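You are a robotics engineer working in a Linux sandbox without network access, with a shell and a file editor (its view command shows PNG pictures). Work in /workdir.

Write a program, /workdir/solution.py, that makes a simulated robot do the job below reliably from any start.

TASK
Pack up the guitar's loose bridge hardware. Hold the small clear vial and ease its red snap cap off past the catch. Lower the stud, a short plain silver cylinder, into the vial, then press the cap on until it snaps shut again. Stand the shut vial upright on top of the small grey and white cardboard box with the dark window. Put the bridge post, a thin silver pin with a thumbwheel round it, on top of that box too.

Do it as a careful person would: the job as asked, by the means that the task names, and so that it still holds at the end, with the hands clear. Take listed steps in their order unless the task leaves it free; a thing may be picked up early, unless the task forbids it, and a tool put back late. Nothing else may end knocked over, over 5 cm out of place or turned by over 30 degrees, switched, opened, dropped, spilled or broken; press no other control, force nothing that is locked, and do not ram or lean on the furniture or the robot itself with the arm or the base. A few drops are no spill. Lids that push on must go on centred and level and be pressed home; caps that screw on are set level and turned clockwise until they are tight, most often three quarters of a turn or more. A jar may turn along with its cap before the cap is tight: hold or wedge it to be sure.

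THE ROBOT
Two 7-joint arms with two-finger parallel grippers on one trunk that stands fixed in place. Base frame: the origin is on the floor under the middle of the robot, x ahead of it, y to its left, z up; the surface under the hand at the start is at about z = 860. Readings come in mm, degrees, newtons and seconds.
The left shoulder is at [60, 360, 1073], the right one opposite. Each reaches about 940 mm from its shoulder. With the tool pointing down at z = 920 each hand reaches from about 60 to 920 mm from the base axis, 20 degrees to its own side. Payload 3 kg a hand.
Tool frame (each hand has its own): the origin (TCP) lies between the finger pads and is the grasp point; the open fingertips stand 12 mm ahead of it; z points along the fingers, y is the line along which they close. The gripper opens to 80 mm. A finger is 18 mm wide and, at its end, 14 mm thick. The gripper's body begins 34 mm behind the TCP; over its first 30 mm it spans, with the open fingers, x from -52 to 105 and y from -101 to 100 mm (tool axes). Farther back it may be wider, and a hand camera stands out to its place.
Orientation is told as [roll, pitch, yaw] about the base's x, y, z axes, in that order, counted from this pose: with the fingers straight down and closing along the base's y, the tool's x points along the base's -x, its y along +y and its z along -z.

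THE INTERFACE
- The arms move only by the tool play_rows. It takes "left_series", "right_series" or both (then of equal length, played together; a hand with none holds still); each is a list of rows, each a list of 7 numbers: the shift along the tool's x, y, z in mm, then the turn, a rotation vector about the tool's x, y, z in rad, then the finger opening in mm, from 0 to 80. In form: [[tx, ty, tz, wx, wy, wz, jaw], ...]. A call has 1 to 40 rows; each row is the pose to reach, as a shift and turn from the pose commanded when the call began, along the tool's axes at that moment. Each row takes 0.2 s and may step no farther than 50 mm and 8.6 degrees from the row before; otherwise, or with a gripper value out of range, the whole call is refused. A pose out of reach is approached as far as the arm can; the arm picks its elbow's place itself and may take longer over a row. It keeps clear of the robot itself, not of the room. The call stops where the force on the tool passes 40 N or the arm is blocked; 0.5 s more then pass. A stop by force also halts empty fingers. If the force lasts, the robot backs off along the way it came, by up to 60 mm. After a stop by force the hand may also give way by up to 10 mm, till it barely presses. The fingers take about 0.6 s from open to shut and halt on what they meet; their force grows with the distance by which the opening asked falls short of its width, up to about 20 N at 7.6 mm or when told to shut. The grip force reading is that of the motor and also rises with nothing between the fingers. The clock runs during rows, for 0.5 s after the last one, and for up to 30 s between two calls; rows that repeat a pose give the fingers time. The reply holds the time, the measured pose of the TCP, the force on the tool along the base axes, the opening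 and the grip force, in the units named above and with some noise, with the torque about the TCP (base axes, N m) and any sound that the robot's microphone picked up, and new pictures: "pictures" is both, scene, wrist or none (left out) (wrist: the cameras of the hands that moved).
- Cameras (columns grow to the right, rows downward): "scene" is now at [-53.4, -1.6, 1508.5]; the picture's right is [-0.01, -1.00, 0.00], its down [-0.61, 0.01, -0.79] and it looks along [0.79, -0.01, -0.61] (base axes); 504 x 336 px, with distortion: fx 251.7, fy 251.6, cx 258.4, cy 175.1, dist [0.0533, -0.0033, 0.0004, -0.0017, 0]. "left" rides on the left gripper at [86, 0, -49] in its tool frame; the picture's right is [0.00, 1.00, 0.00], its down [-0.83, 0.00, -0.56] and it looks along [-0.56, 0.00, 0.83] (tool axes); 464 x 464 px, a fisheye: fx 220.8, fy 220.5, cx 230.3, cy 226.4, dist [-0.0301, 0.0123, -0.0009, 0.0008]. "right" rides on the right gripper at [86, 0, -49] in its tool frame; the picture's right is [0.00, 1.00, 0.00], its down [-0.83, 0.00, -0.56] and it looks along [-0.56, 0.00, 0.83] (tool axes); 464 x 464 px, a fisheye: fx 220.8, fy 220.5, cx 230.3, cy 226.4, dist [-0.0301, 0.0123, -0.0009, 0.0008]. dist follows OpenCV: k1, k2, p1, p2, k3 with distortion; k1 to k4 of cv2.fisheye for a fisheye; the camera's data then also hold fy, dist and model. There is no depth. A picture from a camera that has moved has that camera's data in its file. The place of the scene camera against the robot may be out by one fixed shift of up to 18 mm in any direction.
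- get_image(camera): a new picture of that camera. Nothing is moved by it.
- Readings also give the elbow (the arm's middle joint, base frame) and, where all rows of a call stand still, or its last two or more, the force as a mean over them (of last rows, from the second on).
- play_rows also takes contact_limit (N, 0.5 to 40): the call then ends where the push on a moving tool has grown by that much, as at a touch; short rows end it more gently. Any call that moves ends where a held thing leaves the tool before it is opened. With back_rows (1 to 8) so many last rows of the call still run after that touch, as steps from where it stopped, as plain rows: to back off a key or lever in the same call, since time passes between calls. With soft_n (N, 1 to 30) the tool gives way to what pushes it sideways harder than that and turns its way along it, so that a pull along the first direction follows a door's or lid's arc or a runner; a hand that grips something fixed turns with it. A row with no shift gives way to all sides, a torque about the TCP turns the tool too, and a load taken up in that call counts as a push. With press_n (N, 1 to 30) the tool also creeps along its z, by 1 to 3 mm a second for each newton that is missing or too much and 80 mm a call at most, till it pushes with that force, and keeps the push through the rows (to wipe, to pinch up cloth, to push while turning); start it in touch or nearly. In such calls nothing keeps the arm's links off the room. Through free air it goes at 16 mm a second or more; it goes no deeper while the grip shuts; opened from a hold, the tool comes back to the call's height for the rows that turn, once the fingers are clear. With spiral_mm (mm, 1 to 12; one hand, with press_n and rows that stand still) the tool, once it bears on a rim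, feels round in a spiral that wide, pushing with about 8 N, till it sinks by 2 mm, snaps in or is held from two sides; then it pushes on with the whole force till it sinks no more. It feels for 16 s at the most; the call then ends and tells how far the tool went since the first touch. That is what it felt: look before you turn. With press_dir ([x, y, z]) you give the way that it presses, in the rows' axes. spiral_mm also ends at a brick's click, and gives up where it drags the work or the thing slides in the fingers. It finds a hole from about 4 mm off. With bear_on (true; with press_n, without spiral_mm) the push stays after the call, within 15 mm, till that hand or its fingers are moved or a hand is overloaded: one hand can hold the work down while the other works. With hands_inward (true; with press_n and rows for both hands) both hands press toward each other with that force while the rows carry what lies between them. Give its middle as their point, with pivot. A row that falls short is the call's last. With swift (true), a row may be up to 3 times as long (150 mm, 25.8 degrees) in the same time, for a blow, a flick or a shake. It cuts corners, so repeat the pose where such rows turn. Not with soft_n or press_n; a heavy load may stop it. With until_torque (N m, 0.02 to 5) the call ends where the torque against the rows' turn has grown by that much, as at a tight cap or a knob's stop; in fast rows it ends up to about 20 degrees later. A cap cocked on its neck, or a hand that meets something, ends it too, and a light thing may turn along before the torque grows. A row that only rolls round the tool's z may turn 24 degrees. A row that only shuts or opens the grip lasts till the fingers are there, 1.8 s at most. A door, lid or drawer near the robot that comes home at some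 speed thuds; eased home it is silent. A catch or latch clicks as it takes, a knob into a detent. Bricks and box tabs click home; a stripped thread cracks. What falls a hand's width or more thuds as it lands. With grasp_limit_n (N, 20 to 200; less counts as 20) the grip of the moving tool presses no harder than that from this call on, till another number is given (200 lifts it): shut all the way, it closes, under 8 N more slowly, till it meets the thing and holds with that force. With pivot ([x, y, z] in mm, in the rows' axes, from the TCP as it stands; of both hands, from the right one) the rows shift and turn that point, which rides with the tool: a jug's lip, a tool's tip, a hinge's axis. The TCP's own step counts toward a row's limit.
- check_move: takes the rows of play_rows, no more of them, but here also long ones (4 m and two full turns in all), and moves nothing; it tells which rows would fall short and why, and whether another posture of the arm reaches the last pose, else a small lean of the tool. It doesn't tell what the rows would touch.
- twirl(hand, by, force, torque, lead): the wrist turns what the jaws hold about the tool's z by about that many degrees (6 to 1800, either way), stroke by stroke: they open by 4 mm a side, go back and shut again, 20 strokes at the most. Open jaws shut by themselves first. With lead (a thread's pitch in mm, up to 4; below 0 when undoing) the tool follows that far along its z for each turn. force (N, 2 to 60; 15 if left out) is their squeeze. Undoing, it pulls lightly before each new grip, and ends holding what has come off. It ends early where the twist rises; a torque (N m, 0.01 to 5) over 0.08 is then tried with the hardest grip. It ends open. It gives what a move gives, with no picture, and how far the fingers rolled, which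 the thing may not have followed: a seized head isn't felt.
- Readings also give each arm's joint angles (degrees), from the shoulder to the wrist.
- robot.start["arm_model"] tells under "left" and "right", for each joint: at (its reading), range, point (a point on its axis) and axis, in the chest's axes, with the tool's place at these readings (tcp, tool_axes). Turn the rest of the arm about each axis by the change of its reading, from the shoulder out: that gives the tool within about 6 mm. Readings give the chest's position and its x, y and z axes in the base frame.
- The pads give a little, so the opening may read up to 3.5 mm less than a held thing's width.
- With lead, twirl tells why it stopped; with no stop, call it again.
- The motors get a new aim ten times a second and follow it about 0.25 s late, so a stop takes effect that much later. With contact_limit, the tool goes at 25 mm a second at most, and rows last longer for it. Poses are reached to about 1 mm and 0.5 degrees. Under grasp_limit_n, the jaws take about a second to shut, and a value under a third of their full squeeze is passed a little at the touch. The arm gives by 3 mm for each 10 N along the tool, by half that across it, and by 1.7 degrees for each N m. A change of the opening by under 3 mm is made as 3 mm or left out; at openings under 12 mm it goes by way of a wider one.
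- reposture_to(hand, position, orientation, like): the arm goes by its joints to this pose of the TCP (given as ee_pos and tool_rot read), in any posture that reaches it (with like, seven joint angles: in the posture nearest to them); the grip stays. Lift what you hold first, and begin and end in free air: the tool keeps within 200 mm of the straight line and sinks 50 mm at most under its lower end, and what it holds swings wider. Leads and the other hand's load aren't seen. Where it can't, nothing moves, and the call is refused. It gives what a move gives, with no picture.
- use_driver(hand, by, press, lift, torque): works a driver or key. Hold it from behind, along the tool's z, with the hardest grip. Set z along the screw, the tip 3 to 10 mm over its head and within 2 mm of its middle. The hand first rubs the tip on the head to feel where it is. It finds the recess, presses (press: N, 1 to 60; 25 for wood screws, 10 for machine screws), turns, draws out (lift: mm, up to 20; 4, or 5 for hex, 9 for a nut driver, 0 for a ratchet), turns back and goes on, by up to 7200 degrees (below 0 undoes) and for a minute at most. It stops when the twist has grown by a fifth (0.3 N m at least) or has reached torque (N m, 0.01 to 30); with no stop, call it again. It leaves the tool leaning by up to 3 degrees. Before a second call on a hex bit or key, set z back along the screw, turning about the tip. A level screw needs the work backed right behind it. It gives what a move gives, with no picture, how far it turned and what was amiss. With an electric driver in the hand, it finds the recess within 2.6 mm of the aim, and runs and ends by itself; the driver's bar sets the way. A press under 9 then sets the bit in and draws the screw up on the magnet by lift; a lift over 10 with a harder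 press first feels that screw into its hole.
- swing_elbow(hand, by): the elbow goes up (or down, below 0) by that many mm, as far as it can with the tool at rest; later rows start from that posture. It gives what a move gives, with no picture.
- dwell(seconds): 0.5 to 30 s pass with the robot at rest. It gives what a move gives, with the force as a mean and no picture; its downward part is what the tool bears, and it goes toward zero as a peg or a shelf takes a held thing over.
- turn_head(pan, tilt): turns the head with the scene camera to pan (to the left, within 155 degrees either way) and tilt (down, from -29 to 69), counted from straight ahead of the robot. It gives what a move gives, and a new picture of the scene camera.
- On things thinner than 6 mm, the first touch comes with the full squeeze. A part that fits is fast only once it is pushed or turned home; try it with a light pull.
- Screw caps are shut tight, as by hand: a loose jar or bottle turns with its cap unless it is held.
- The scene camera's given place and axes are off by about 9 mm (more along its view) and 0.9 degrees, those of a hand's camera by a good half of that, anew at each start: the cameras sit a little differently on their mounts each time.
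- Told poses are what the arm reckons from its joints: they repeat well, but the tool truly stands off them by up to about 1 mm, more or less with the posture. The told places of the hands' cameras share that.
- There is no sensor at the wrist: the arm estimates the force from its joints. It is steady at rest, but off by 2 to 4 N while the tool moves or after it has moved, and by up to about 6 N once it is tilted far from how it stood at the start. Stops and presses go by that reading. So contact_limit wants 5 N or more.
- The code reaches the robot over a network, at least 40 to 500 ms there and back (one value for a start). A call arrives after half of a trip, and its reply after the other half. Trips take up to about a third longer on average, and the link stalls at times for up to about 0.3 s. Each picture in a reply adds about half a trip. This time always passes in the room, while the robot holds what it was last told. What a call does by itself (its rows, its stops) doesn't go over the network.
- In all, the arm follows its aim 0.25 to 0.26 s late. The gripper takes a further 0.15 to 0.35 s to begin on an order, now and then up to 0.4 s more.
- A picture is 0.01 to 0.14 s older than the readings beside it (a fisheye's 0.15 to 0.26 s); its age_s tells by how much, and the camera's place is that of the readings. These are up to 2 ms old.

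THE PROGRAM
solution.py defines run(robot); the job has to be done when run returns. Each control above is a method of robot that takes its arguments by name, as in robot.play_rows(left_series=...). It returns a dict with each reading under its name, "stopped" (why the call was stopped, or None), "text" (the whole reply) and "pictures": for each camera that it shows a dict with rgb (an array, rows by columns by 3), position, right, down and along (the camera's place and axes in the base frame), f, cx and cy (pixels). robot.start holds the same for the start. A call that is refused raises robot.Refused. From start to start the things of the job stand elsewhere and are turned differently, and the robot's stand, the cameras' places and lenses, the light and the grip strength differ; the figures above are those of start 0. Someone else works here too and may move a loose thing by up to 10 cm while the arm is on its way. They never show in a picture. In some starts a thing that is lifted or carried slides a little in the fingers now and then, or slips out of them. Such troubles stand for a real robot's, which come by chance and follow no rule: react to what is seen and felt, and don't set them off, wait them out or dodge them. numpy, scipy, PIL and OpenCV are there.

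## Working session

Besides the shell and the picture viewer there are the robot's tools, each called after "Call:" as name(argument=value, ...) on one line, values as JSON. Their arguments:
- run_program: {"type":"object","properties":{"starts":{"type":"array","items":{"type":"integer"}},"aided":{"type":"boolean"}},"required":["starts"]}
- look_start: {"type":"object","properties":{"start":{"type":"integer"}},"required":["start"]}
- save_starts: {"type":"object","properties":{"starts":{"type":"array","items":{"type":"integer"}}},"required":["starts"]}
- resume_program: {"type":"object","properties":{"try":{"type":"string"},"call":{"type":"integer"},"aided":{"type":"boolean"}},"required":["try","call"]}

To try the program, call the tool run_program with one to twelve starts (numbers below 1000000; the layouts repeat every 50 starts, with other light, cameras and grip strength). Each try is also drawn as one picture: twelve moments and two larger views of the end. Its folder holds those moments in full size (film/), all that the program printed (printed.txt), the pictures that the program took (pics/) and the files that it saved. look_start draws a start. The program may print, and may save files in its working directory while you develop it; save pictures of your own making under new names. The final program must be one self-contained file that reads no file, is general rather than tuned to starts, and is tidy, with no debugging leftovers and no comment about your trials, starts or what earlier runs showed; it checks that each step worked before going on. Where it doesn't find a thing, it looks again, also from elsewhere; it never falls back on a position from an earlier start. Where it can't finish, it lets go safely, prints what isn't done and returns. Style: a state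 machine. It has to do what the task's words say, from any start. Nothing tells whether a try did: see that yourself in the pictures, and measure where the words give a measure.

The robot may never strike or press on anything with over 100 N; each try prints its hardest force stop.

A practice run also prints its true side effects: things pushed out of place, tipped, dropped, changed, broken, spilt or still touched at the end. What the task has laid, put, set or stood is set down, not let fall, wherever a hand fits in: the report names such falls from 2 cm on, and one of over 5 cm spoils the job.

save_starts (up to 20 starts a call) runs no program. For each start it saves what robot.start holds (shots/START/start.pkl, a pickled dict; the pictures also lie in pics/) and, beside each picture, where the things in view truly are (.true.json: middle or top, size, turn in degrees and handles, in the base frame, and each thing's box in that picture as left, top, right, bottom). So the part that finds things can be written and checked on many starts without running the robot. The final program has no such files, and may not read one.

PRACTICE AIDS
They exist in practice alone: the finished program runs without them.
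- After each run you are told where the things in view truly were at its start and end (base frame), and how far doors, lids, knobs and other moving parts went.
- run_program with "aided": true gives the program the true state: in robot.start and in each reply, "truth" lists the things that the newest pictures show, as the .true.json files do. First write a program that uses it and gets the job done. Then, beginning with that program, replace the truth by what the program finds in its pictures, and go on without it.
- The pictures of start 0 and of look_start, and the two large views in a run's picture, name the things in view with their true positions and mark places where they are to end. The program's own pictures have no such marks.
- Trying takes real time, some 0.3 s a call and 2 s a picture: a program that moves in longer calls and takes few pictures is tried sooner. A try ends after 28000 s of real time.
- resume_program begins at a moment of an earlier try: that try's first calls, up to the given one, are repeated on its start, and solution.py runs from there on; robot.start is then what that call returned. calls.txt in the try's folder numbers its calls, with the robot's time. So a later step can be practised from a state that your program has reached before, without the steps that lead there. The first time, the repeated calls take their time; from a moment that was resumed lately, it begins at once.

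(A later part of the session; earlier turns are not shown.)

Call:
run_program(starts=[1,4,5,6,7,8,9,10], aided=true)

```text
start 1: the program ran to its end; ended at 290 s after 170 calls; force stops 0; side effects: none; picture: runs/012_start1/film.png
truly, at the start (base frame, mm): fret wire vial middle [550.0, 150.0, 878.0], turned -90.0 degrees; tailpiece stud middle [847.0, -160.0, 868.0], turned -90.0 degrees; bridge box middle [798.0, -212.0, 876.0], turned -68.0 degrees; bridge post middle [432.0, 259.0, 867.0], turned 150.0 degrees; red vial cap middle [550.0, 150.0, 902.0], turned -90.0 degrees; unfinished guitar body middle [598.0, -290.0, 899.0], turned -95.0 degrees; green pencil middle [659.0, -417.0, 925.0], turned 121.0 degrees; body routing template middle [521.0, -188.0, 868.0], turned -90.0 degrees; drill chuck key middle [782.0, -300.0, 869.0], turned -180.0 degrees; caliper slider middle [734.0, 61.0, 867.0], slid to -0.0 (shut 0.0, open 110.0); small yellow screwdriver middle [793.0, -316.0, 866.0], turned 43.0 degrees; box flap middle [773.0, -153.0, 877.0], turned to -0.0 degrees (shut 0.0, open 150.0); amber screwdriver middle [814.0, -320.0, 868.0], turned 53.0 degrees; maple headstock veneer middle [745.0, 430.0, 861.0], turned -93.0 degrees; cavity cover template middle [695.0, 0.0, 862.0], turned -90.0 degrees; vernier caliper middle [712.0, 8.0, 866.0], turned -106.0 degrees
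truly, at the end (base frame, mm): fret wire vial middle [814.0, -243.0, 911.0], turned 23.0 degrees; tailpiece stud middle [814.0, -244.0, 904.0], turned -90.0 degrees; bridge box middle [798.0, -212.0, 876.0], turned -68.0 degrees; bridge post middle [783.0, -171.0, 900.0], turned 113.0 degrees; red vial cap middle [814.0, -243.0, 935.0], turned 22.0 degrees; box flap middle [773.0, -153.0, 877.0], turned to 0.0 degrees (shut 0.0, open 150.0); test box toggle switch middle [753.0, -80.0, 908.0], turned to 32.0 degrees (shut 32.0, open -32.0); pickup test box middle [789.0, -53.0, 880.0], turned -122.0 degrees; test box level knob middle [802.0, -28.0, 903.0], turned to 0.0 degrees (shut 0.0, open 270.0); drill chuck key middle [782.0, -300.0, 869.0], turned -180.0 degrees; small yellow screwdriver middle [793.0, -316.0, 866.0], turned 43.0 degrees; amber screwdriver middle [814.0, -320.0, 868.0], turned 53.0 degrees; long steel ruler middle [972.0, -264.0, 886.0], turned -107.0 degrees; vernier caliper middle [712.0, 8.0, 866.0], turned -106.0 degrees; cavity cover template middle [695.0, 0.0, 862.0], turned -90.0 degrees; black centre punch middle [807.0, -373.0, 865.0], turned -123.0 degrees
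truly, parts that move: caliper slider slides from 0 (shut) to 110 (open) mm: -0 at the start, -0 to -0 on the way, -0 at the end; box flap turns from 0 (shut) to 150 (open) degrees: -0 at the start, -0 to -0 on the way, 0 at the end; middle bench drawer slides from 0 (shut) to 340 (open) mm: 0 at the start, 0 to 0 on the way, 0 at the end; test box level knob turns from 0 (shut) to 270 (open) degrees: 0 at the start, 0 to 0 on the way, 0 at the end; test box toggle switch turns from 32 (shut) to -32 (open) degrees: 32 at the start, 32 to 32 on the way, 32 at the end; ceiling spotlight switch turns from -28 (shut) to 28 (open) degrees: 28 at the start, 28 to 28 on the way, 28 at the end; bench lamp switch turns from -28 (shut) to 28 (open) degrees: 28 at the start, 28 to 28 on the way, 28 at the end; notebook cover turns from 0 (shut) to 175 (open) degrees: -0 at the start, -0 to -0 on the way, -0 at the end
The job is done.

start 4: the program ran to its end; ended at 247 s after 152 calls; force stops 0; side effects: none; picture: runs/012_start4/film.png
truly, at the start (base frame, mm): fret wire vial middle [500.0, 100.0, 878.0], turned -90.0 degrees; tailpiece stud middle [797.0, -210.0, 868.0], turned -90.0 degrees; bridge box middle [748.0, -262.0, 876.0], turned -68.0 degrees; bridge post middle [537.0, 123.0, 867.0], turned 122.0 degrees; red vial cap middle [500.0, 100.0, 902.0], turned -90.0 degrees; body routing template middle [470.0, -238.0, 868.0], turned -90.0 degrees; unfinished guitar body middle [548.0, -340.0, 899.0], turned -95.0 degrees; box flap middle [723.0, -203.0, 877.0], turned to -0.0 degrees (shut 0.0, open 150.0); cavity cover template middle [645.0, -50.0, 862.0], turned -90.0 degrees; green pencil middle [609.0, -467.0, 925.0], turned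 121.0 degrees; vernier caliper middle [662.0, -42.0, 866.0], turned -106.0 degrees; test box level knob middle [752.0, -78.0, 903.0], turned to 0.0 degrees (shut 0.0, open 270.0); pickup test box middle [739.0, -103.0, 880.0], turned -122.0 degrees; drill chuck key middle [732.0, -351.0, 869.0], turned -180.0 degrees; caliper slider middle [684.0, 11.0, 867.0], slid to -0.0 (shut 0.0, open 110.0); maple headstock veneer middle [695.0, 380.0, 861.0], turned -93.0 degrees
truly, at the end (base frame, mm): fret wire vial middle [764.0, -295.0, 911.0], turned -157.0 degrees; tailpiece stud middle [763.0, -296.0, 904.0], turned 85.0 degrees; bridge box middle [748.0, -262.0, 876.0], turned -68.0 degrees; bridge post middle [732.0, -222.0, 900.0], turned 112.0 degrees; red vial cap middle [764.0, -295.0, 935.0], turned -157.0 degrees; box flap middle [723.0, -203.0, 877.0], turned to 0.0 degrees (shut 0.0, open 150.0); test box toggle switch middle [703.0, -130.0, 908.0], turned to 32.0 degrees (shut 32.0, open -32.0); pickup test box middle [739.0, -103.0, 880.0], turned -122.0 degrees; test box level knob middle [752.0, -78.0, 903.0], turned to 0.0 degrees (shut 0.0, open 270.0); drill chuck key middle [732.0, -351.0, 869.0], turned -180.0 degrees; small yellow screwdriver middle [743.0, -367.0, 866.0], turned 43.0 degrees; amber screwdriver middle [764.0, -371.0, 868.0], turned 53.0 degrees; long steel ruler middle [922.0, -314.0, 886.0], turned -107.0 degrees; black centre punch middle [756.0, -424.0, 865.0], turned -123.0 degrees; vernier caliper middle [662.0, -42.0, 866.0], turned -106.0 degrees; cavity cover template middle [645.0, -50.0, 862.0], turned -90.0 degrees
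truly, parts that move: box flap turns from 0 (shut) to 150 (open) degrees: -0 at the start, -0 to -0 on the way, 0 at the end; test box level knob turns from 0 (shut) to 270 (open) degrees: 0 at the start, 0 to 0 on the way, 0 at the end; caliper slider slides from 0 (shut) to 110 (open) mm: -0 at the start, -0 to -0 on the way, -0 at the end; middle bench drawer slides from 0 (shut) to 340 (open) mm: 0 at the start, 0 to 0 on the way, 0 at the end; test box toggle switch turns from 32 (shut) to -32 (open) degrees: 32 at the start, 32 to 32 on the way, 32 at the end; notebook cover turns from 0 (shut) to 175 (open) degrees: -0 at the start, -0 to -0 on the way, -0 at the end; right bench drawer slides from 0 (shut) to 340 (open) mm: 62 at the start, 62 to 62 on the way, 62 at the end
The job is done.

start 5: the program ran to its end; ended at 99 s after 60 calls; force stops 0; side effects: fret vial is still touched; picture: runs/012_start5/film.png
truly, at the start (base frame, mm): fret wire vial middle [500.0, 50.0, 878.0], turned -90.0 degrees; tailpiece stud middle [797.0, -260.0, 868.0], turned -90.0 degrees; bridge box middle [748.0, -312.0, 876.0], turned -68.0 degrees; bridge post middle [373.0, 117.0, 867.0], turned -47.0 degrees; red vial cap middle [500.0, 50.0, 902.0], turned -90.0 degrees; body routing template middle [471.0, -288.0, 868.0], turned -90.0 degrees; unfinished guitar body middle [548.0, -390.0, 899.0], turned -95.0 degrees; maple headstock veneer middle [695.0, 330.0, 861.0], turned -93.0 degrees; black humbucker pickup middle [820.0, 170.0, 869.0], turned -69.0 degrees; caliper slider middle [684.0, -39.0, 867.0], slid to -0.0 (shut 0.0, open 110.0); green pencil middle [609.0, -517.0, 925.0], turned 121.0 degrees; glue brush middle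 [800.0, 371.0, 867.0], turned -77.0 degrees; vernier caliper middle [662.0, -92.0, 866.0], turned -106.0 degrees; cavity cover template middle [645.0, -100.0, 862.0], turned -90.0 degrees; box flap middle [723.0, -253.0, 877.0], turned to -0.0 degrees (shut 0.0, open 150.0); cream humbucker pickup middle [895.0, 170.0, 869.0], turned -103.0 degrees
truly, at the end (base frame, mm): fret wire vial middle [532.0, 169.0, 1009.0], turned -90.0 degrees; bridge box middle [748.0, -312.0, 876.0], turned -68.0 degrees; bridge post middle [373.0, 117.0, 867.0], turned -47.0 degrees; red vial cap middle [540.0, 104.0, 866.0], turned -90.0 degrees; caliper slider middle [684.0, -39.0, 867.0], slid to -0.0 (shut 0.0, open 110.0); vernier caliper middle [662.0, -92.0, 866.0], turned -106.0 degrees; cavity cover template middle [645.0, -100.0, 862.0], turned -90.0 degrees; maple headstock veneer middle [695.0, 330.0, 861.0], turned -93.0 degrees; black humbucker pickup middle [820.0, 170.0, 869.0], turned -69.0 degrees; test box level knob middle [752.0, -128.0, 903.0], turned to 0.0 degrees (shut 0.0, open 270.0); middle bench drawer middle [553.0, 350.0, 731.0], slid to 0.0 (shut 0.0, open 340.0); pickup test box middle [739.0, -153.0, 880.0], turned -122.0 degrees; cream humbucker pickup middle [895.0, 170.0, 869.0], turned -103.0 degrees; glue brush middle [800.0, 371.0, 867.0], turned -77.0 degrees; ceiling spotlight switch middle [348.0, 43.0, 610.0], turned to 28.0 degrees (shut -28.0, open 28.0); bench lamp switch middle [348.0, 7.0, 610.0], turned to 28.0 degrees (shut -28.0, open 28.0)
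truly, parts that move: caliper slider slides from 0 (shut) to 110 (open) mm: -0 at the start, -0 to -0 on the way, -0 at the end; box flap turns from 0 (shut) to 150 (open) degrees: -0 at the start, -0 to -0 on the way, -0 at the end; middle bench drawer slides from 0 (shut) to 340 (open) mm: 0 at the start, 0 to 0 on the way, 0 at the end; test box toggle switch turns from 32 (shut) to -32 (open) degrees: 32 at the start, 32 to 32 on the way, 32 at the end; test box level knob turns from 0 (shut) to 270 (open) degrees: 0 at the start, 0 to 0 on the way, 0 at the end; ceiling spotlight switch turns from -28 (shut) to 28 (open) degrees: 28 at the start, 28 to 28 on the way, 28 at the end; bench lamp switch turns from -28 (shut) to 28 (open) degrees: 28 at the start, 28 to 28 on the way, 28 at the end
park_cap: the cap slipped out of the right hand
take_cap: the cap is no longer where it was
take_cap: the cap is no longer where it was
take_cap: the cap is no longer where it was
take_cap: the cap is no longer where it was
take_cap: the cap is no longer where it was
take_cap: the cap is no longer where it was
Giving up: take_cap keeps failing. Not done: put the stud in, shut the vial, stand the vial on the box, put the post on the box.

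start 6: the program ran to its end; ended at 339 s after 193 calls; force stops 0; side effects: none; picture: runs/012_start6/film.png
truly, at the start (base frame, mm): fret wire vial middle [500.0, 100.0, 878.0], turned -90.0 degrees; tailpiece stud middle [797.0, -210.0, 868.0], turned -90.0 degrees; bridge box middle [748.0, -262.0, 876.0], turned -68.0 degrees; bridge post middle [433.0, 407.0, 867.0], turned 81.0 degrees; body routing template middle [470.0, -238.0, 868.0], turned -90.0 degrees; unfinished guitar body middle [548.0, -340.0, 899.0], turned -95.0 degrees; red vial cap middle [500.0, 100.0, 902.0], turned -90.0 degrees; box flap middle [723.0, -203.0, 877.0], turned to -0.0 degrees (shut 0.0, open 150.0); cavity cover template middle [645.0, -50.0, 862.0], turned -90.0 degrees; test box level knob middle [752.0, -78.0, 903.0], turned to 0.0 degrees (shut 0.0, open 270.0); pickup test box middle [739.0, -103.0, 880.0], turned -122.0 degrees; vernier caliper middle [662.0, -42.0, 866.0], turned -106.0 degrees; black humbucker pickup middle [820.0, 220.0, 869.0], turned -69.0 degrees; green pencil middle [609.0, -467.0, 925.0], turned 121.0 degrees; caliper slider middle [684.0, 11.0, 867.0], slid to -0.0 (shut 0.0, open 110.0); maple headstock veneer middle [695.0, 380.0, 861.0], turned -93.0 degrees
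truly, at the end (base frame, mm): fret wire vial middle [764.0, -298.0, 911.0], turned -157.0 degrees; tailpiece stud middle [762.0, -298.0, 904.0], turned 93.0 degrees; bridge box middle [748.0, -262.0, 876.0], turned -68.0 degrees; bridge post middle [734.0, -224.0, 897.0], turned 103.0 degrees; red vial cap middle [764.0, -298.0, 935.0], turned -157.0 degrees; box flap middle [723.0, -203.0, 877.0], turned to 0.0 degrees (shut 0.0, open 150.0); test box toggle switch middle [703.0, -130.0, 908.0], turned to 32.0 degrees (shut 32.0, open -32.0); pickup test box middle [739.0, -103.0, 880.0], turned -122.0 degrees; test box level knob middle [752.0, -78.0, 903.0], turned to 0.0 degrees (shut 0.0, open 270.0); drill chuck key middle [732.0, -351.0, 869.0], turned -180.0 degrees; small yellow screwdriver middle [743.0, -367.0, 866.0], turned 43.0 degrees; amber screwdriver middle [764.0, -371.0, 868.0], turned 53.0 degrees; long steel ruler middle [922.0, -314.0, 886.0], turned -107.0 degrees; black centre punch middle [756.0, -424.0, 865.0], turned -123.0 degrees; vernier caliper middle [662.0, -42.0, 866.0], turned -106.0 degrees; cavity cover template middle [645.0, -50.0, 862.0], turned -90.0 degrees
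truly, parts that move: box flap turns from 0 (shut) to 150 (open) degrees: -0 at the start, -0 to -0 on the way, 0 at the end; test box level knob turns from 0 (shut) to 270 (open) degrees: 0 at the start, 0 to 0 on the way, 0 at the end; caliper slider slides from 0 (shut) to 110 (open) mm: -0 at the start, -0 to -0 on the way, -0 at the end; middle bench drawer slides from 0 (shut) to 340 (open) mm: 0 at the start, 0 to 0 on the way, 0 at the end; test box toggle switch turns from 32 (shut) to -32 (open) degrees: 32 at the start, 32 to 32 on the way, 32 at the end; notebook cover turns from 0 (shut) to 175 (open) degrees: -0 at the start, -0 to -0 on the way, -0 at the end; right bench drawer slides from 0 (shut) to 340 (open) mm: 62 at the start, 62 to 62 on the way, 62 at the end
take_post: the fingers didn't get round the post
The job is done.

start 7: the program ran to its end; ended at 264 s after 143 calls; force stops 0; side effects: none; picture: runs/012_start7/film.png
truly, at the start (base frame, mm): fret wire vial middle [500.0, 100.0, 878.0], turned -90.0 degrees; tailpiece stud middle [797.0, -210.0, 868.0], turned -90.0 degrees; bridge box middle [748.0, -262.0, 876.0], turned -68.0 degrees; bridge post middle [505.0, 236.0, 867.0], turned 14.0 degrees; red vial cap middle [500.0, 100.0, 902.0], turned -90.0 degrees; unfinished guitar body middle [548.0, -340.0, 899.0], turned -95.0 degrees; green pencil middle [609.0, -467.0, 925.0], turned 121.0 degrees; caliper slider middle [684.0, 11.0, 867.0], slid to -0.0 (shut 0.0, open 110.0); vernier caliper middle [662.0, -42.0, 866.0], turned -106.0 degrees; cavity cover template middle [645.0, -50.0, 862.0], turned -90.0 degrees; drill chuck key middle [732.0, -351.0, 869.0], turned -180.0 degrees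; small yellow screwdriver middle [743.0, -367.0, 866.0], turned 43.0 degrees; box flap middle [723.0, -203.0, 877.0], turned to -0.0 degrees (shut 0.0, open 150.0); amber screwdriver middle [764.0, -371.0, 868.0], turned 53.0 degrees; body routing template middle [470.0, -238.0, 868.0], turned -90.0 degrees; black centre punch middle [756.0, -424.0, 865.0], turned -123.0 degrees
truly, at the end (base frame, mm): fret wire vial middle [764.0, -297.0, 911.0], turned -157.0 degrees; tailpiece stud middle [797.0, -210.0, 868.0], turned -90.0 degrees; bridge box middle [748.0, -262.0, 876.0], turned -68.0 degrees; bridge post middle [733.0, -223.0, 900.0], turned 113.0 degrees; red vial cap middle [764.0, -297.0, 935.0], turned -157.0 degrees; box flap middle [723.0, -203.0, 877.0], turned to 0.0 degrees (shut 0.0, open 150.0); test box toggle switch middle [703.0, -130.0, 908.0], turned to 32.0 degrees (shut 32.0, open -32.0); pickup test box middle [739.0, -103.0, 880.0], turned -122.0 degrees; test box level knob middle [752.0, -78.0, 903.0], turned to 0.0 degrees (shut 0.0, open 270.0); drill chuck key middle [732.0, -351.0, 869.0], turned -180.0 degrees; small yellow screwdriver middle [743.0, -367.0, 866.0], turned 43.0 degrees; amber screwdriver middle [764.0, -371.0, 868.0], turned 53.0 degrees; long steel ruler middle [922.0, -314.0, 886.0], turned -107.0 degrees; black centre punch middle [756.0, -424.0, 865.0], turned -123.0 degrees; vernier caliper middle [662.0, -42.0, 866.0], turned -106.0 degrees; cavity cover template middle [645.0, -50.0, 862.0], turned -90.0 degrees
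truly, parts that move: caliper slider slides from 0 (shut) to 110 (open) mm: -0 at the start, -0 to -0 on the way, -0 at the end; box flap turns from 0 (shut) to 150 (open) degrees: -0 at the start, -0 to -0 on the way, 0 at the end; middle bench drawer slides from 0 (shut) to 340 (open) mm: 0 at the start, 0 to 0 on the way, 0 at the end; test box level knob turns from 0 (shut) to 270 (open) degrees: 0 at the start, 0 to 0 on the way, 0 at the end; test box toggle switch turns from 32 (shut) to -32 (open) degrees: 32 at the start, 32 to 32 on the way, 32 at the end; ceiling spotlight switch turns from -28 (shut) to 28 (open) degrees: 28 at the start, 28 to 28 on the way, 28 at the end; bench lamp switch turns from -28 (shut) to 28 (open) degrees: 28 at the start, 28 to 28 on the way, 28 at the end; notebook cover turns from 0 (shut) to 175 (open) degrees: -0 at the start, -0 to -0 on the way, -0 at the end
park_cap: the cap slipped out of the right hand
The job is done.

start 8: the program ran to its end; ended at 306 s after 181 calls; force stops 0; side effects: none; picture: runs/012_start8/film.png
truly, at the start (base frame, mm): fret wire vial middle [500.0, 50.0, 878.0], turned -90.0 degrees; tailpiece stud middle [797.0, -260.0, 868.0], turned -90.0 degrees; bridge box middle [748.0, -312.0, 876.0], turned -68.0 degrees; bridge post middle [462.0, 355.0, 867.0], turned -48.0 degrees; body routing template middle [470.0, -288.0, 868.0], turned -90.0 degrees; unfinished guitar body middle [548.0, -390.0, 899.0], turned -95.0 degrees; cavity cover template middle [645.0, -100.0, 862.0], turned -90.0 degrees; box flap middle [723.0, -253.0, 877.0], turned to -0.0 degrees (shut 0.0, open 150.0); red vial cap middle [500.0, 50.0, 902.0], turned -90.0 degrees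; vernier caliper middle [662.0, -92.0, 866.0], turned -106.0 degrees; black humbucker pickup middle [820.0, 170.0, 869.0], turned -69.0 degrees; test box level knob middle [752.0, -128.0, 903.0], turned to 0.0 degrees (shut 0.0, open 270.0); pickup test box middle [739.0, -153.0, 880.0], turned -122.0 degrees; green pencil middle [609.0, -517.0, 925.0], turned 121.0 degrees; maple headstock veneer middle [695.0, 330.0, 861.0], turned -93.0 degrees; caliper slider middle [684.0, -39.0, 867.0], slid to -0.0 (shut 0.0, open 110.0)
truly, at the end (base frame, mm): fret wire vial middle [764.0, -345.0, 911.0], turned -158.0 degrees; tailpiece stud middle [762.0, -346.0, 904.0], turned 96.0 degrees; bridge box middle [748.0, -312.0, 876.0], turned -68.0 degrees; bridge post middle [734.0, -273.0, 900.0], turned 114.0 degrees; red vial cap middle [764.0, -345.0, 935.0], turned -158.0 degrees; box flap middle [723.0, -253.0, 877.0], turned to 0.0 degrees (shut 0.0, open 150.0); test box toggle switch middle [703.0, -180.0, 908.0], turned to 32.0 degrees (shut 32.0, open -32.0); pickup test box middle [739.0, -153.0, 880.0], turned -122.0 degrees; test box level knob middle [752.0, -128.0, 903.0], turned to 0.0 degrees (shut 0.0, open 270.0); drill chuck key middle [732.0, -401.0, 869.0], turned -180.0 degrees; small yellow screwdriver middle [743.0, -417.0, 866.0], turned 43.0 degrees; amber screwdriver middle [764.0, -421.0, 868.0], turned 53.0 degrees; long steel ruler middle [922.0, -364.0, 886.0], turned -107.0 degrees; black centre punch middle [756.0, -474.0, 865.0], turned -123.0 degrees; vernier caliper middle [662.0, -92.0, 866.0], turned -106.0 degrees; cavity cover template middle [645.0, -100.0, 862.0], turned -90.0 degrees
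truly, parts that move: box flap turns from 0 (shut) to 150 (open) degrees: -0 at the start, -0 to -0 on the way, 0 at the end; test box level knob turns from 0 (shut) to 270 (open) degrees: 0 at the start, 0 to 0 on the way, 0 at the end; caliper slider slides from 0 (shut) to 110 (open) mm: -0 at the start, -0 to -0 on the way, -0 at the end; middle bench drawer slides from 0 (shut) to 340 (open) mm: 0 at the start, 0 to 0 on the way, 0 at the end; test box toggle switch turns from 32 (shut) to -32 (open) degrees: 32 at the start, 32 to 32 on the way, 32 at the end; ceiling spotlight switch turns from -28 (shut) to 28 (open) degrees: 28 at the start, 28 to 28 on the way, 28 at the end; right bench drawer slides from 0 (shut) to 340 (open) mm: 62 at the start, 62 to 62 on the way, 62 at the end; notebook cover turns from 0 (shut) to 175 (open) degrees: -0 at the start, -0 to -0 on the way, -0 at the end
The job is done.

start 9: the program ran to its end; ended at 426 s after 228 calls; force stops 0; side effects: fret vial was dropped, not set down; picture: runs/012_start9/film.png
truly, at the start (base frame, mm): fret wire vial middle [500.0, 50.0, 878.0], turned -90.0 degrees; tailpiece stud middle [797.0, -260.0, 868.0], turned -90.0 degrees; bridge box middle [748.0, -312.0, 876.0], turned -68.0 degrees; bridge post middle [410.0, 231.0, 867.0], turned -42.0 degrees; unfinished guitar body middle [548.0, -390.0, 899.0], turned -95.0 degrees; body routing template middle [471.0, -288.0, 868.0], turned -90.0 degrees; box flap middle [723.0, -253.0, 877.0], turned to -0.0 degrees (shut 0.0, open 150.0); red vial cap middle [500.0, 50.0, 902.0], turned -90.0 degrees; green pencil middle [609.0, -517.0, 925.0], turned 121.0 degrees; drill chuck key middle [732.0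, -400.0, 869.0], turned -180.0 degrees; pickup test box middle [739.0, -153.0, 880.0], turned -122.0 degrees; test box level knob middle [752.0, -128.0, 903.0], turned to 0.0 degrees (shut 0.0, open 270.0); cavity cover template middle [645.0, -100.0, 862.0], turned -90.0 degrees; small yellow screwdriver middle [743.0, -416.0, 866.0], turned 43.0 degrees; vernier caliper middle [662.0, -92.0, 866.0], turned -106.0 degrees; amber screwdriver middle [764.0, -420.0, 868.0], turned 53.0 degrees
truly, at the end (base frame, mm): fret wire vial middle [553.0, 143.0, 878.0], turned -59.0 degrees; tailpiece stud middle [554.0, 144.0, 871.0], turned 159.0 degrees; bridge box middle [748.0, -312.0, 876.0], turned -68.0 degrees; bridge post middle [410.0, 231.0, 867.0], turned -42.0 degrees; maple headstock veneer middle [695.0, 330.0, 861.0], turned -93.0 degrees; caliper slider middle [684.0, -39.0, 867.0], slid to -0.0 (shut 0.0, open 110.0); cavity cover template middle [645.0, -100.0, 862.0], turned -90.0 degrees; vernier caliper middle [662.0, -92.0, 866.0], turned -106.0 degrees; test box level knob middle [752.0, -128.0, 903.0], turned to 0.0 degrees (shut 0.0, open 270.0); test box toggle switch middle [703.0, -180.0, 908.0], turned to 32.0 degrees (shut 32.0, open -32.0); glue brush middle [800.0, 371.0, 867.0], turned -77.0 degrees; middle bench drawer middle [553.0, 350.0, 731.0], slid to 0.0 (shut 0.0, open 340.0); pickup test box middle [739.0, -153.0, 880.0], turned -122.0 degrees; sponge middle [790.0, 560.0, 876.0]; black humbucker pickup middle [820.0, 170.0, 869.0], turned -69.0 degrees; box flap middle [723.0, -253.0, 877.0], turned to -0.0 degrees (shut 0.0, open 150.0)
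truly, parts that move: box flap turns from 0 (shut) to 150 (open) degrees: -0 at the start, -0 to -0 on the way, -0 at the end; test box level knob turns from 0 (shut) to 270 (open) degrees: 0 at the start, 0 to 0 on the way, 0 at the end; test box toggle switch turns from 32 (shut) to -32 (open) degrees: 32 at the start, 32 to 32 on the way, 32 at the end; caliper slider slides from 0 (shut) to 110 (open) mm: -0 at the start, -0 to -0 on the way, -0 at the end; middle bench drawer slides from 0 (shut) to 340 (open) mm: 0 at the start, 0 to 0 on the way, 0 at the end
stand_vial: nothing bears the vial
stand_vial: nothing bears the vial
stand_vial: nothing bears the vial
stand_vial: nothing bears the vial
stand_vial: nothing bears the vial
stand_vial: the vial slipped out of the right hand
take_vial: the vial isn't to be seen
take_vial: the vial isn't to be seen
take_vial: the vial isn't to be seen
take_vial: the vial isn't to be seen
take_vial: the vial isn't to be seen
Giving up: take_vial keeps failing. Not done: stand the vial on the box, put the post on the box.

start 10: the program ran to its end; ended at 310 s after 177 calls; force stops 0; side effects: none; picture: runs/012_start10/film.png
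truly, at the start (base frame, mm): fret wire vial middle [500.0, 100.0, 878.0], turned -90.0 degrees; tailpiece stud middle [797.0, -210.0, 868.0], turned -90.0 degrees; bridge box middle [748.0, -262.0, 876.0], turned -68.0 degrees; bridge post middle [597.0, 447.0, 867.0], turned 63.0 degrees; unfinished guitar body middle [548.0, -340.0, 899.0], turned -95.0 degrees; body routing template middle [470.0, -238.0, 868.0], turned -90.0 degrees; maple headstock veneer middle [695.0, 380.0, 861.0], turned -93.0 degrees; box flap middle [723.0, -203.0, 877.0], turned to -0.0 degrees (shut 0.0, open 150.0); test box level knob middle [752.0, -78.0, 903.0], turned to 0.0 degrees (shut 0.0, open 270.0); cavity cover template middle [645.0, -50.0, 862.0], turned -90.0 degrees; pickup test box middle [739.0, -103.0, 880.0], turned -122.0 degrees; vernier caliper middle [662.0, -42.0, 866.0], turned -106.0 degrees; green pencil middle [609.0, -467.0, 925.0], turned 121.0 degrees; drill chuck key middle [732.0, -351.0, 869.0], turned -180.0 degrees; glue brush middle [800.0, 420.0, 867.0], turned -77.0 degrees; red vial cap middle [500.0, 100.0, 902.0], turned -90.0 degrees
truly, at the end (base frame, mm): fret wire vial middle [763.0, -298.0, 911.0], turned 22.0 degrees; tailpiece stud middle [763.0, -297.0, 904.0], turned -87.0 degrees; bridge box middle [748.0, -262.0, 876.0], turned -68.0 degrees; bridge post middle [734.0, -222.0, 900.0], turned 113.0 degrees; red vial cap middle [763.0, -298.0, 935.0], turned 22.0 degrees; box flap middle [723.0, -203.0, 877.0], turned to 0.0 degrees (shut 0.0, open 150.0); test box toggle switch middle [703.0, -130.0, 908.0], turned to 32.0 degrees (shut 32.0, open -32.0); pickup test box middle [739.0, -103.0, 880.0], turned -122.0 degrees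; test box level knob middle [752.0, -78.0, 903.0], turned to 0.0 degrees (shut 0.0, open 270.0); drill chuck key middle [732.0, -351.0, 869.0], turned -180.0 degrees; small yellow screwdriver middle [743.0, -367.0, 866.0], turned 43.0 degrees; amber screwdriver middle [764.0, -371.0, 868.0], turned 53.0 degrees; long steel ruler middle [922.0, -314.0, 886.0], turned -107.0 degrees; black centre punch middle [756.0, -424.0, 865.0], turned -123.0 degrees; vernier caliper middle [662.0, -42.0, 866.0], turned -106.0 degrees; cavity cover template middle [645.0, -50.0, 862.0], turned -90.0 degrees
truly, parts that move: box flap turns from 0 (shut) to 150 (open) degrees: -0 at the start, -0 to -0 on the way, 0 at the end; test box level knob turns from 0 (shut) to 270 (open) degrees: 0 at the start, 0 to 0 on the way, 0 at the end; middle bench drawer slides from 0 (shut) to 340 (open) mm: 0 at the start, 0 to 0 on the way, 0 at the end; caliper slider slides from 0 (shut) to 110 (open) mm: -0 at the start, -0 to -0 on the way, -0 at the end; test box toggle switch turns from 32 (shut) to -32 (open) degrees: 32 at the start, 32 to 32 on the way, 32 at the end; notebook cover turns from 0 (shut) to 175 (open) degrees: -0 at the start, -0 to -0 on the way, -0 at the end; right bench drawer slides from 0 (shut) to 340 (open) mm: 62 at the start, 62 to 62 on the way, 62 at the end
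The job is done.
```

```bash
cd /workdir; f(){ awk "/STATE $2/{f=1} f" runs/012_start$1/log.txt | sed 's/  */ /g' | cut -c1-210 | head -$3; echo =====; }; f 5 open_vial 22; f 7 park_cap 18; f 9 take_back 42
```

```text
STATE open_vial
 #34 t61 r n3 [ 531.2 170.7 1039.7] [ 0.3 0. 89.9] F [0.4 1.1 0.8] gap 42.5 J7 -32.7 
 #35 t62 r n2 [ 531.2 170.3 1053.3] [-0.2 0.2 89.9] F [0. 0.6 1.7] gap 42.5 J7 -32.7 
 #36 t64 r n2 [ 531.2 170.4 1054.5] [-0.2 0.2 89.9] F [-0.1 0.1 1.5] gap 42.5 J7 -32.7 
 #37 t65 r n2 [ 532.3 170. 1053.2] [ 0.3 0.1 89.9] F [ 0.3 -0.7 1.2] gap 42.5 J7 -33.0 
 #38 look 09_open_vial right cap([532.0, 170.0, 1033.0], -90.0, 0) vial([532.0, 169.0, 1009.0], -90.0, 0)
 cap_top_under 1039.3
 #39 t68 r n3 [ 532.4 170. 1053.3] [ 0.3 0.1 89.9] F [ 0.3 -0.7 1.1] gap 45.5 J7 -33.0 
 #40 t69 r n2 [ 531. 170.1 1040.5] [ 0.1 0.3 89.8] F [ 1.1 -0.3 0.7] gap 45.5 J7 -32.5 
 #41 t70 r n2 [ 532.5 171.3 1041. ] [ 0.1 0.3 89.8] F [0.8 0.3 0.7] gap 45.5 J7 -32.5 
 #42 t72 r n2 [ 531.3 170.3 1039.9] [ 0.1 0.3 89.8] F [1. 0.6 0.7] gap 45.5 J7 -32.5 
 #43 t74 r n3 [ 531.4 170.5 1040. ] [-0.4 0.4 89.8] F [2.6 0.1 1. ] gap 22.5 J7 -32.2 
 #44 t77 r n11 [ 531.2 170.4 1055.6] [-0.4 0.4 89.8] F [-0.8 0.3 0.3] gap 22.5 J7 -32.5 heard: pop
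STATE park_cap
 #45 t78 r n2 [ 531. 170. 1057.2] [ 0.1 0.3 89.8] F [-1. 0.6 0.9] gap 22.5 J7 -32.8 
 #46 t81 r n11 [ 558.2 87.8 1057.3] [ 0.1 0.2 89.8] F [0. 0.3 1.8] gap 0.0 J7 -40.2 heard: thud | stopped in row 7 (right hand): the held thing left the tool; the commanded pose is now the measured one
SETBACK the cap slipped out of the right hand
 #48 t85 r n3 [ 558.1 87.7 1057.2] [ 0.1 0.3 89.8] F [ 0.2 -0.1 1.6] gap 45.5 J7 -40.2 
STATE take_cap
 #49 t87 r n5 [558.2 98.3 910.5] [ 0.1 0. 90.2] F [-0.5 2. 1.5] gap 45.5 J7 -36.6 
 #50 look 10_take_cap right cap([540.0, 104.0, 866.0], -90.0, 0)
 ident cap up [550.1 95.7 866. ] 0.04 err [10.1 -8.3] dyaw 90
=====
STATE park_cap
 #43 t62 r n2 [ 531. 170.5 1058.1] [ 0.1 -0.3 89.8] F [ 1.8 0.1 -0.5] gap 22.2 J7 -33.7 
 #44 t65 r n11 [ 571.2 45.3 1058.9] [ 0. -0.3 89.8] F [1.2 0.8 0.8] gap 22.2 J7 -45.6 
 #45 look 10_park_cap right cap([570.0, 46.0, 1051.0], -90.0, 1) vial([530.0, 172.0, 1009.0], -90.0, 1)
 free_spot [470. 30. 860.]
 #46 t66 r n9 [ 571.3 45.5 1013.1] [ 0.1 -0.3 89.8] F [0.5 0. 0.1] gap 0.0 J7 -44.7 heard: thud | stopped in row 4 (right hand): the held thing left the tool; the commanded pose is now the measured one
SETBACK the cap slipped out of the right hand
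 #48 t70 r n3 [ 571. 45.3 1013.2] [ 0. -0.3 89.8] F [ 0.2 -0.5 0.4] gap 45.2 J7 -44.8 
STATE take_cap
 #49 t72 r n4 [571.6 55.6 910.5] [ 0.1 0.1 89.8] F [ 1.1 -1.4 -0.1] gap 45.2 J7 -41.2 
 #50 look 11_take_cap right cap([570.0, 47.0, 866.0], -90.0, 0) vial([530.0, 171.0, 1009.0], -90.0, 1)
 ident cap up [570.5 46.3 866. ] 0.75 err [ 0.5 -0.7] dyaw 90
 #51 t73 r n3 [570.6 46.2 896.7] [ 0.1 0.2 89.9] F [0.4 1.3 1.5] gap 45.2 J7 -41.5 
 #52 t75 r n4 [570. 46.2 878.9] [ 0.1 0.2 89.9] F [1.5 0.2 0.1] gap 45.2 J7 -40.9 cl 
 #53 t76 r n4 [570.4 46.2 874.2] [ 0.2 0.2 89.9] F [1.4 0.4 0.7] gap 45.2 J7 -40.8 cl 
 #54 t78 r n3 [570.4 46.2 874.3] [ 0.2 0.2 89.9] F [1.3 0.5 0.8] gap 22.2 J7 -40.8 
STATE shut_vial
 #55 t82 r n14 [ 570.1 44.9 1055.4] [-0.3 -0.1 89.9] F [ 0.8 0.1 -1.7] gap 22.2 J7 -45.4 
=====
STATE take_back
 #101 t160 r n3 [ 529.9 171. 1043.1] [-0.2 0. 90.4] F [ 1.1 -0.3 -1.2] gap 42.5 J7 -38.2 
 #102 t161 r n2 [ 531.1 171. 1052. ] [-0.2 0. 90.4] F [ 1.3 -1.8 -1.8] gap 42.5 J7 -38.4 
 #103 t162 r n2 [ 529.9 170.6 1055.8] [ 0.3 0. 90.3] F [ 0.3 -1.7 -1.1] gap 42.5 J7 -38.5 
 #104 look 16_take_back right cap([531.0, 170.0, 1034.0], -90.0, 0)
 cap_top_under 1040.9
 #105 t164 r n3 [ 529.9 170.6 1055.7] [ 0.3 0. 90.4] F [ 0.7 -1.7 -1.2] gap 45.5 J7 -38.5 
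 #106 t165 r n3 [ 529.6 170.7 1038.3] [-0.2 0. 90.3] F [ 1.5 0. -0.1] gap 45.5 J7 -38.2 
 #107 t166 r n2 [ 529.7 170.7 1037.3] [-0.2 0. 90.3] F [ 0.5 -0.8 0.6] gap 45.5 J7 -38.2 
 #108 t168 r n2 [ 530.4 171.2 1037.7] [ 0.3 -0.1 90.4] F [ 0.6 1. -1. ] gap 45.5 J7 -38.4 
 #109 t169 r n3 [ 530.2 171.2 1037.8] [ 0.3 0. 90. ] F [ 0.5 0.9 -1.3] gap 23.0 J7 -38.1 
 #110 t171 l n3 [ 531.2 170.3 1006.5] [-105.9 -90. 16.2] F [-2.5 0. -1.7] gap 47.8 J7 -128.5 
 #111 t173 l n5 [ 530.9 300.5 1006.7] [-61.6 -90. -28.1] F [-0.1 -1.3 0. ] gap 47.8 J7 -123.5 
 #112 t177 l n20 [ 532.1 380.2 1076.1] [ 0. 0.1 -0.1] F [-2.2 -0.5 -0.6] gap 47.8 J7 -1.7 
STATE stand_vial
 #113 t179 r n5 [530.1 170.5 984.2] [-0.2 -0.1 90.5] F [1. 0.7 0.6] gap 23.0 J7 -37.9 
 #114 t188 r n38 [ 680.8 -314.5 983.5] [ -0.2 -0.3 -175.7] F [ 0. 0.8 -0.4] gap 22.8 J7 -176.8 heard: pop
 #115 t189 r n5 [ 680. -313.3 1030.1] [ 0.2 0. -175.7] F [ 0.1 -0.2 -0.1] gap 22.5 J7 -177.1 
 #116 look 17_stand_vial right cap([680.0, -314.0, 1023.0], 4.0, 0) vial([553.0, 143.0, 878.0], -59.0, 0) stud([554.0, 144.0, 871.0], 159.0, 0)
 locate_box (array([ 749., -309., 893.]), np.float64(293.0))
 #117 t192 r n5 [ 680.2 -313.6 984.1] [ 0.2 0.1 -175.7] F [ 1.1 -0.3 -0.6] gap 22.5 J7 -176.4 
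 #118 t198 r n25 [ 763.5 -343.9 983.8] [ 0.4 0. 23.1] F [-0.3 -0.5 -0.2] gap 22.5 J7 -25.6 
 #119 t199 r n3 [ 763.5 -344.7 967.3] [-0.3 -0.2 22.6] F [ 0.7 -0.9 -1.4] gap 22.5 J7 -25.1 
 #120 t200 r n4 [ 763.4 -344.1 951.3] [-0.3 -0.2 22.6] F [ 1.7 -0.7 0.2] gap 22.5 J7 -25.1 cl 
 #121 t205 r n18 [ 764. -344.2 934.7] [-0.3 -0.2 22.6] F [ 1. -1.1 -0.4] gap 22.5 J7 -25.2 cl 
SETBACK nothing bears the vial
STATE stand_vial
 #122 t206 r n5 [ 764. -344.3 984.1] [-0.3 -0.2 22.6] F [ 0.5 -2.1 -1.1] gap 22.5 J7 -24.7 
 #123 t212 r n25 [ 679.2 -314.7 984.9] [ -0.4 -0.3 -175.7] F [ 1.2 -0.7 -0.4] gap 22.5 J7 -177.3 
 #124 t214 r n5 [ 678.9 -313.9 1029.6] [ 0.2 0.2 -175.8] F [-0.1 -0.5 -1.1] gap 22.5 J7 -177.3 
 #125 look 18_stand_vial right cap([679.0, -315.0, 1022.0], 4.0, 0)
 locate_box (array([ 750., -310., 893.]), np.float64(293.0))
 #126 t216 r n5 [ 679.1 -314.1 983.6] [ 0.2 0.2 -175.7] F [-0.9 -1.5 -1.1] gap 22.5 J7 -176.6 
 #127 t222 r n25 [ 764.7 -344.5 983.5] [ 0.4 0. 23.1] F [ 0. -1.1 -0.8] gap 22.5 J7 -25.8 
 #128 t223 r n3 [ 764.6 -345.3 967.9] [-0.1 0.2 23.2] F [ 0. 0. -0.2] gap 22.5 J7 -25.7 
 #129 t225 r n4 [ 764.6 -345. 951.4] [-0.1 0.2 23.2] F [ 0.9 -1. 1. ] gap 22.5 J7 -25.8 cl 
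 #130 t229 r n18 [ 764.7 -345.5 933.9] [-0.1 0.2 23.2] F [-0.2 -0.8 0.2] gap 22.5 J7 -26.0 cl 
SETBACK nothing bears the vial
STATE stand_vial
 #131 t231 r n5 [ 764.7 -344.9 984.3] [-0.1 0.2 23.2] F [ 2.2 0. -0.4] gap 22.5 J7 -25.4 
 #132 t236 r n24 [ 680.7 -314.7 983.8] [ -0.1 0. -176.2] F [ 2.4 -1.3 -1.7] gap 22.5 J7 -176.5 
 #133 t238 r n5 [ 679.6 -315.3 1029.6] [ -0.1 0. -175.7] F [ 0.4 -1.2 -1.2] gap 22.5 J7 -177.7 
=====
```

```bash
cd /workdir; f(){ awk "/STATE $2/{f=1} f" runs/012_start$1/log.txt | sed 's/  */ /g' | cut -c1-190 | grep -vE "^ #[0-9]+ t" | head -$3; echo =====; }; f 6 take_post 60; tail -12 runs/012_start6/log.txt | sed 's/  */ /g' | cut -c1-190
```

```text
STATE take_post
 #124 look 18_take_post left cap([764.0, -298.0, 935.0], -157.0, 0) vial([764.0, -298.0, 911.0], -157.0, 0) stud([762.0, -298.0, 904.0], 93.0, 0)
 spots [0.52, 0.29, 0.28, 0.28, 0.27]
 ident post lying [427.8 403. 867.9] 0.31 err [-4.2 2.7] dyaw -1
 ident post lying [517.8 542.5 867.9] 0.28 err [ 85.8 142.2] dyaw -51
 ident post lying [701.2 517.8 867.9] 0.35 err [269.3 117.5] dyaw 79
 ident post lying [646.5 521.5 867.9] 0.30 err [214.6 121.2] dyaw -81
 ident post lying [771.2 455.2 867.9] 0.15 err [339.3 55. ] dyaw -11
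 #127 look 19_take_post left 
 spots [0.53, 0.23, 0.17]
 ident post lying [429.2 401. 867.9] 0.54 err [-2.7 0.7] dyaw -1
 ident post lying [455.8 433. 867.9] 0.22 err [23.8 32.7] dyaw 149
 ident post up [390.5 442.2 861.8] 0.18 err [-42.5 35.2] dyaw -81
 #131 look 20_take_post left 
 ident post lying [432.2 402.5 867.9] 0.51 err [0.3 2.2] dyaw -1
SETBACK the fingers didn't get round the post
STATE take_post
 #139 look 21_take_post left post([488.0, 457.0, 864.0], 170.0, 136)
 spots [0.61, 0.18, 0.17, 0.16]
 ident post lying [495.5 459.5 867.9] 0.49 err [0.8 3.7] dyaw 10
 ident post lying [444.5 417. 867.9] 0.31 err [-50.2 -38.8] dyaw -120
 ident post up [394.2 444.4 861.8] 0.18 err [-93.8 -12.6] dyaw -170
 ident post lying [460. 439. 867.9] 0.22 err [-34.7 -16.8] dyaw 70
 #141 look 22_take_post left 
 spots [0.52, 0.16, 0.16, 0.16, 0.15]
 ident post lying [494.2 458.2 867.9] 0.53 err [-0.4 2.4] dyaw 10
 ident post lying [397.2 448.2 867.9] 0.14 err [-97.4 -7.6] dyaw 100
 ident post lying [461.5 438.2 867.9] 0.25 err [-33.2 -17.6] dyaw 60
 ident post lying [446.5 419.2 867.9] 0.31 err [-48.2 -36.6] dyaw -120
 ident post lying [453.5 400. 867.9] 0.17 err [-41.2 -55.8] dyaw -110
 #145 look 23_take_post left 
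 ident post lying [491.8 456.8 867.9] 0.50 err [-2.9 0.9] dyaw 10
STATE pass_post
 #155 look 24_pass_post left post([471.0, -87.0, 1049.0], 79.0, 135)
 free_spot [470. 30. 860.]
STATE take_post
 #167 look 25_take_post right post([474.0, 29.0, 864.0], -10.0, 136)
 spots [0.52, 0.27, 0.26, 0.24, 0.24]
 ident post lying [468. 29.2 867.9] 0.50 err [ 0.7 -0.9] dyaw 10
 ident post lying [483.8 -65.8 867.9] 0.27 err [ 16.4 -95.9] dyaw 150
 ident post lying [448.2 -34.2 867.9] 0.25 err [-19.1 -64.4] dyaw -170
 ident post lying [416.2 -31.7 867.9] 0.24 err [-51.1 -61.9] dyaw 0
 ident post lying [397. -36.2 867.9] 0.26 err [-70.3 -66.4] dyaw 10
 #169 look 26_take_post right 
 spots [0.53, 0.27, 0.23, 0.23, 0.23]
 ident post lying [468. 28.8 867.9] 0.46 err [ 0.7 -1.4] dyaw 10
 ident post lying [451. -31.5 867.9] 0.36 err [-16.3 -61.7] dyaw -30
 ident post lying [567.5 -27. 867.9] 0.25 err [100.2 -57.2] dyaw -90
 ident post lying [401.5 -35. 867.9] 0.22 err [-65.8 -65.2] dyaw -130
 ident post lying [591.8 -4.8 867.9] 0.30 err [124.4 -34.9] dyaw -110
 #173 look 27_take_post right 
 ident post lying [469. 29.2 867.9] 0.38 err [ 1.7 -0.9] dyaw 10
STATE put_post
 #183 look 28_put_post right post([686.0, -271.0, 1019.0], -2.0, 135)
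 locate_box (array([ 749. , -261.5, 893. ]), np.float64(293.0))
 #193 look 29_put_post right post([734.0, -224.0, 897.0], 103.0, 136)
=====
 #183 look 28_put_post right post([686.0, -271.0, 1019.0], -2.0, 135)
 locate_box (array([ 749. , -261.5, 893. ]), np.float64(293.0))
 #184 t318 r n7 [ 680.4 -271.4 950.8] [ 0. -0.2 -171.7] F [ 2.9 0. -0.4] gap 14.2 J7 -172.9 
 #185 t326 r n38 [ 735.4 -229.5 949.2] [ -0.1 0.2 -67.3] F [ 0.5 -0.5 0.5] gap 14.2 J7 72.1 
 #186 t328 r n3 [ 735. -229.7 933.4] [ 0.3 -0.1 -66.8] F [ 3.1 0.2 -1.3] gap 14.2 J7 71.5 
 #187 t329 r n4 [ 735.2 -229.6 917.7] [ 0.3 -0.1 -66.9] F [ 0.2 0.3 -0.5] gap 14.2 J7 71.3 cl 
 #188 t333 r n18 [ 735.4 -229.3 907.9] [ 0.3 -0.1 -66.9] F [ 1.8 -0.5 -1.6] gap 14.2 J7 71.2 cl stopped in row 15 (right hand): the force on the tool changed by as much as was asked; the com
 #189 t334 r n1 [ 735.2 -229.5 909.2] [ 0.3 -0.1 -66.9] F [ 2.3 -0.3 -2.6] gap 14.2 J7 71.2 
 #190 t335 r n3 [ 735.3 -229.4 909.3] [ 0.1 -0.5 -66.9] F [ 2.8 -0.5 -1.8] gap 26.2 J7 71.6 
 #191 t337 r n3 [ 735.1 -229.4 954.2] [ 0.1 -0.5 -66.9] F [ 2.2 -2.3 -2.2] gap 26.2 J7 72.3 
 #192 t338 r n5 [ 735.2 -230.5 1024.8] [ 0. -0.5 -66.9] F [ 2.5 -0.3 -1.5] gap 26.2 J7 73.1 
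 #193 look 29_put_post right post([734.0, -224.0, 897.0], 103.0, 136)
```

```bash
cd /workdir; grep -A9 "#131 look" runs/012_start6/log.txt | sed 's/  */ /g' | cut -c1-220; grep -hE "ident (post|stud|cap|vial)" runs/01[12]_*/log.txt | wc -l; for d in runs/01[12]_*; do python3 - $d <<'E'
import sys,re
L=open(sys.argv[1]+'/log.txt').read().split('\n')
out=[]
for i,l in enumerate(L):
    if 'ident' in l and 'look' in L[i-1] :
        m=re.search(r'ident (\w+) (\w+) .*\] ([\d.]+) err \[(.*?)\] dyaw (-?\d+)',l)
        if m: out.append(f"{m[1]} {m[3]} ({' '.join(m[4].split())})"+(f" {m[5]}°" if m[1]=='post' else ''))
print(sys.argv[1][5:],'; '.join(out))
E
done
```

```text
 #131 look 20_take_post left 
 ident post lying [432.2 402.5 867.9] 0.51 err [0.3 2.2] dyaw -1
 #132 t214 l n7 [432.2 402.1 897.3] [ 0.2 0. -99.7] F [ 0. -1.9 0.1] gap 31.7 J7 -100.7 
 #133 t215 l n4 [432.1 402. 879.1] [ 0.2 0.1 -99.7] F [-0.4 -0.9 1.2] gap 31.7 J7 -101.9 cl 
 #134 t217 l n5 [432.2 402.2 875.1] [ 0.2 0.1 -99.7] F [-0.5 -0.6 0.9] gap 31.7 J7 -102.4 cl 
 #135 t219 l n3 [432.3 402.2 875.1] [ 0.2 0.1 -99.7] F [-0.4 -0.6 0.8] gap 0.0 J7 -102.4 
 #136 t220 l n3 [432.3 402.2 875.1] [ 0.2 0.1 -99.7] F [-0.4 -0.6 0.8] gap 32.0 J7 -102.4 
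SETBACK the fingers didn't get round the post
STATE take_post
 #137 t222 r n2 [ 440. -600.2 1079.8] [-0.1 0.2 0.2] F [ 2.3 0.5 -2.4] gap 34.9 J7 -24.7 
335
011_start0 vial 0.71 (-0.2 0.5); stud 0.47 (-1. -1.2); cap 0.73 (-0.5 1.); post 0.54 (0.4 1.6) 3°; post 0.07 (51.5 2.1) 93°; post 0.41 (-0.5 0.6) 3°
011_start1 vial 0.75 (0.5 -1.2); stud 0.51 (-0.2 0.8); cap 0.73 (1. -0.5); post 0.49 (-0.9 -2.3) 0°
011_start2 vial 0.77 (-0.8 -1.); stud 0.54 (-1. -0.5); cap 0.77 (-0.5 -0.5); post 0.39 (-0.6 0.9) 0°; post 0.41 (-1.4 0.2) 0°
011_start3 vial 0.74 (0.8 -1.); stud 0.50 (-1.2 -0.8); cap 0.73 (0.5 -0.5); post 0.37 (1.7 -1.2) -1°; post 0.39 (1. -0.9) -1°
012_start1 vial 0.79 (0.5 -1.2); stud 0.52 (0. 1.); cap 0.73 (0.5 -0.5); post 0.48 (-0.6 1.4) 0°; post 0.44 (1.3 1.6) 1°
012_start10 vial 0.73 (-0.8 -1.); stud 0.51 (0. -0.5); cap 0.68 (-1. -0.5); post 0.44 (2.1 0.1) 7°; post 0.37 (-1. -4.1) 9°
012_start4 vial 0.74 (0.8 -0.8); stud 0.51 (-1. -0.2); cap 0.70 (1. 0.); post 0.51 (-1.1 0.3) -2°
012_start5 vial 0.81 (0.8 0.8); cap 0.04 (10.1 -8.3); cap 0.04 (10.1 -8.3); cap 0.04 (10.1 -8.3); cap 0.03 (10.1 -8.3); cap 0.04 (10.1 -8.3); cap 0.04 (10.1 -8.3)
012_start6 vial 0.76 (-0.2 -0.5); stud 0.53 (-0.8 -0.8); cap 0.75 (0. -0.5); post 0.51 (0.3 2.2) -1°; post 0.50 (-2.9 0.9) 10°; post 0.38 (1.7 -0.9) 10°
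012_start7 vial 0.76 (1. -0.8); cap 0.75 (0.5 -0.7); post 0.47 (0.8 0.6) -4°; post 0.35 (1.3 -1.8) 6°
012_start8 vial 0.81 (-0.5 -0.3); stud 0.53 (-1.2 -0.8); cap 0.75 (0. 0.); post 0.39 (-1.2 0.4) -2°; post 0.38 (0.8 -0.) -2°
012_start9 vial 0.79 (-0.8 0.2); stud 0.50 (-0.8 0.8); cap 0.72 (-0.5 0.5)
```

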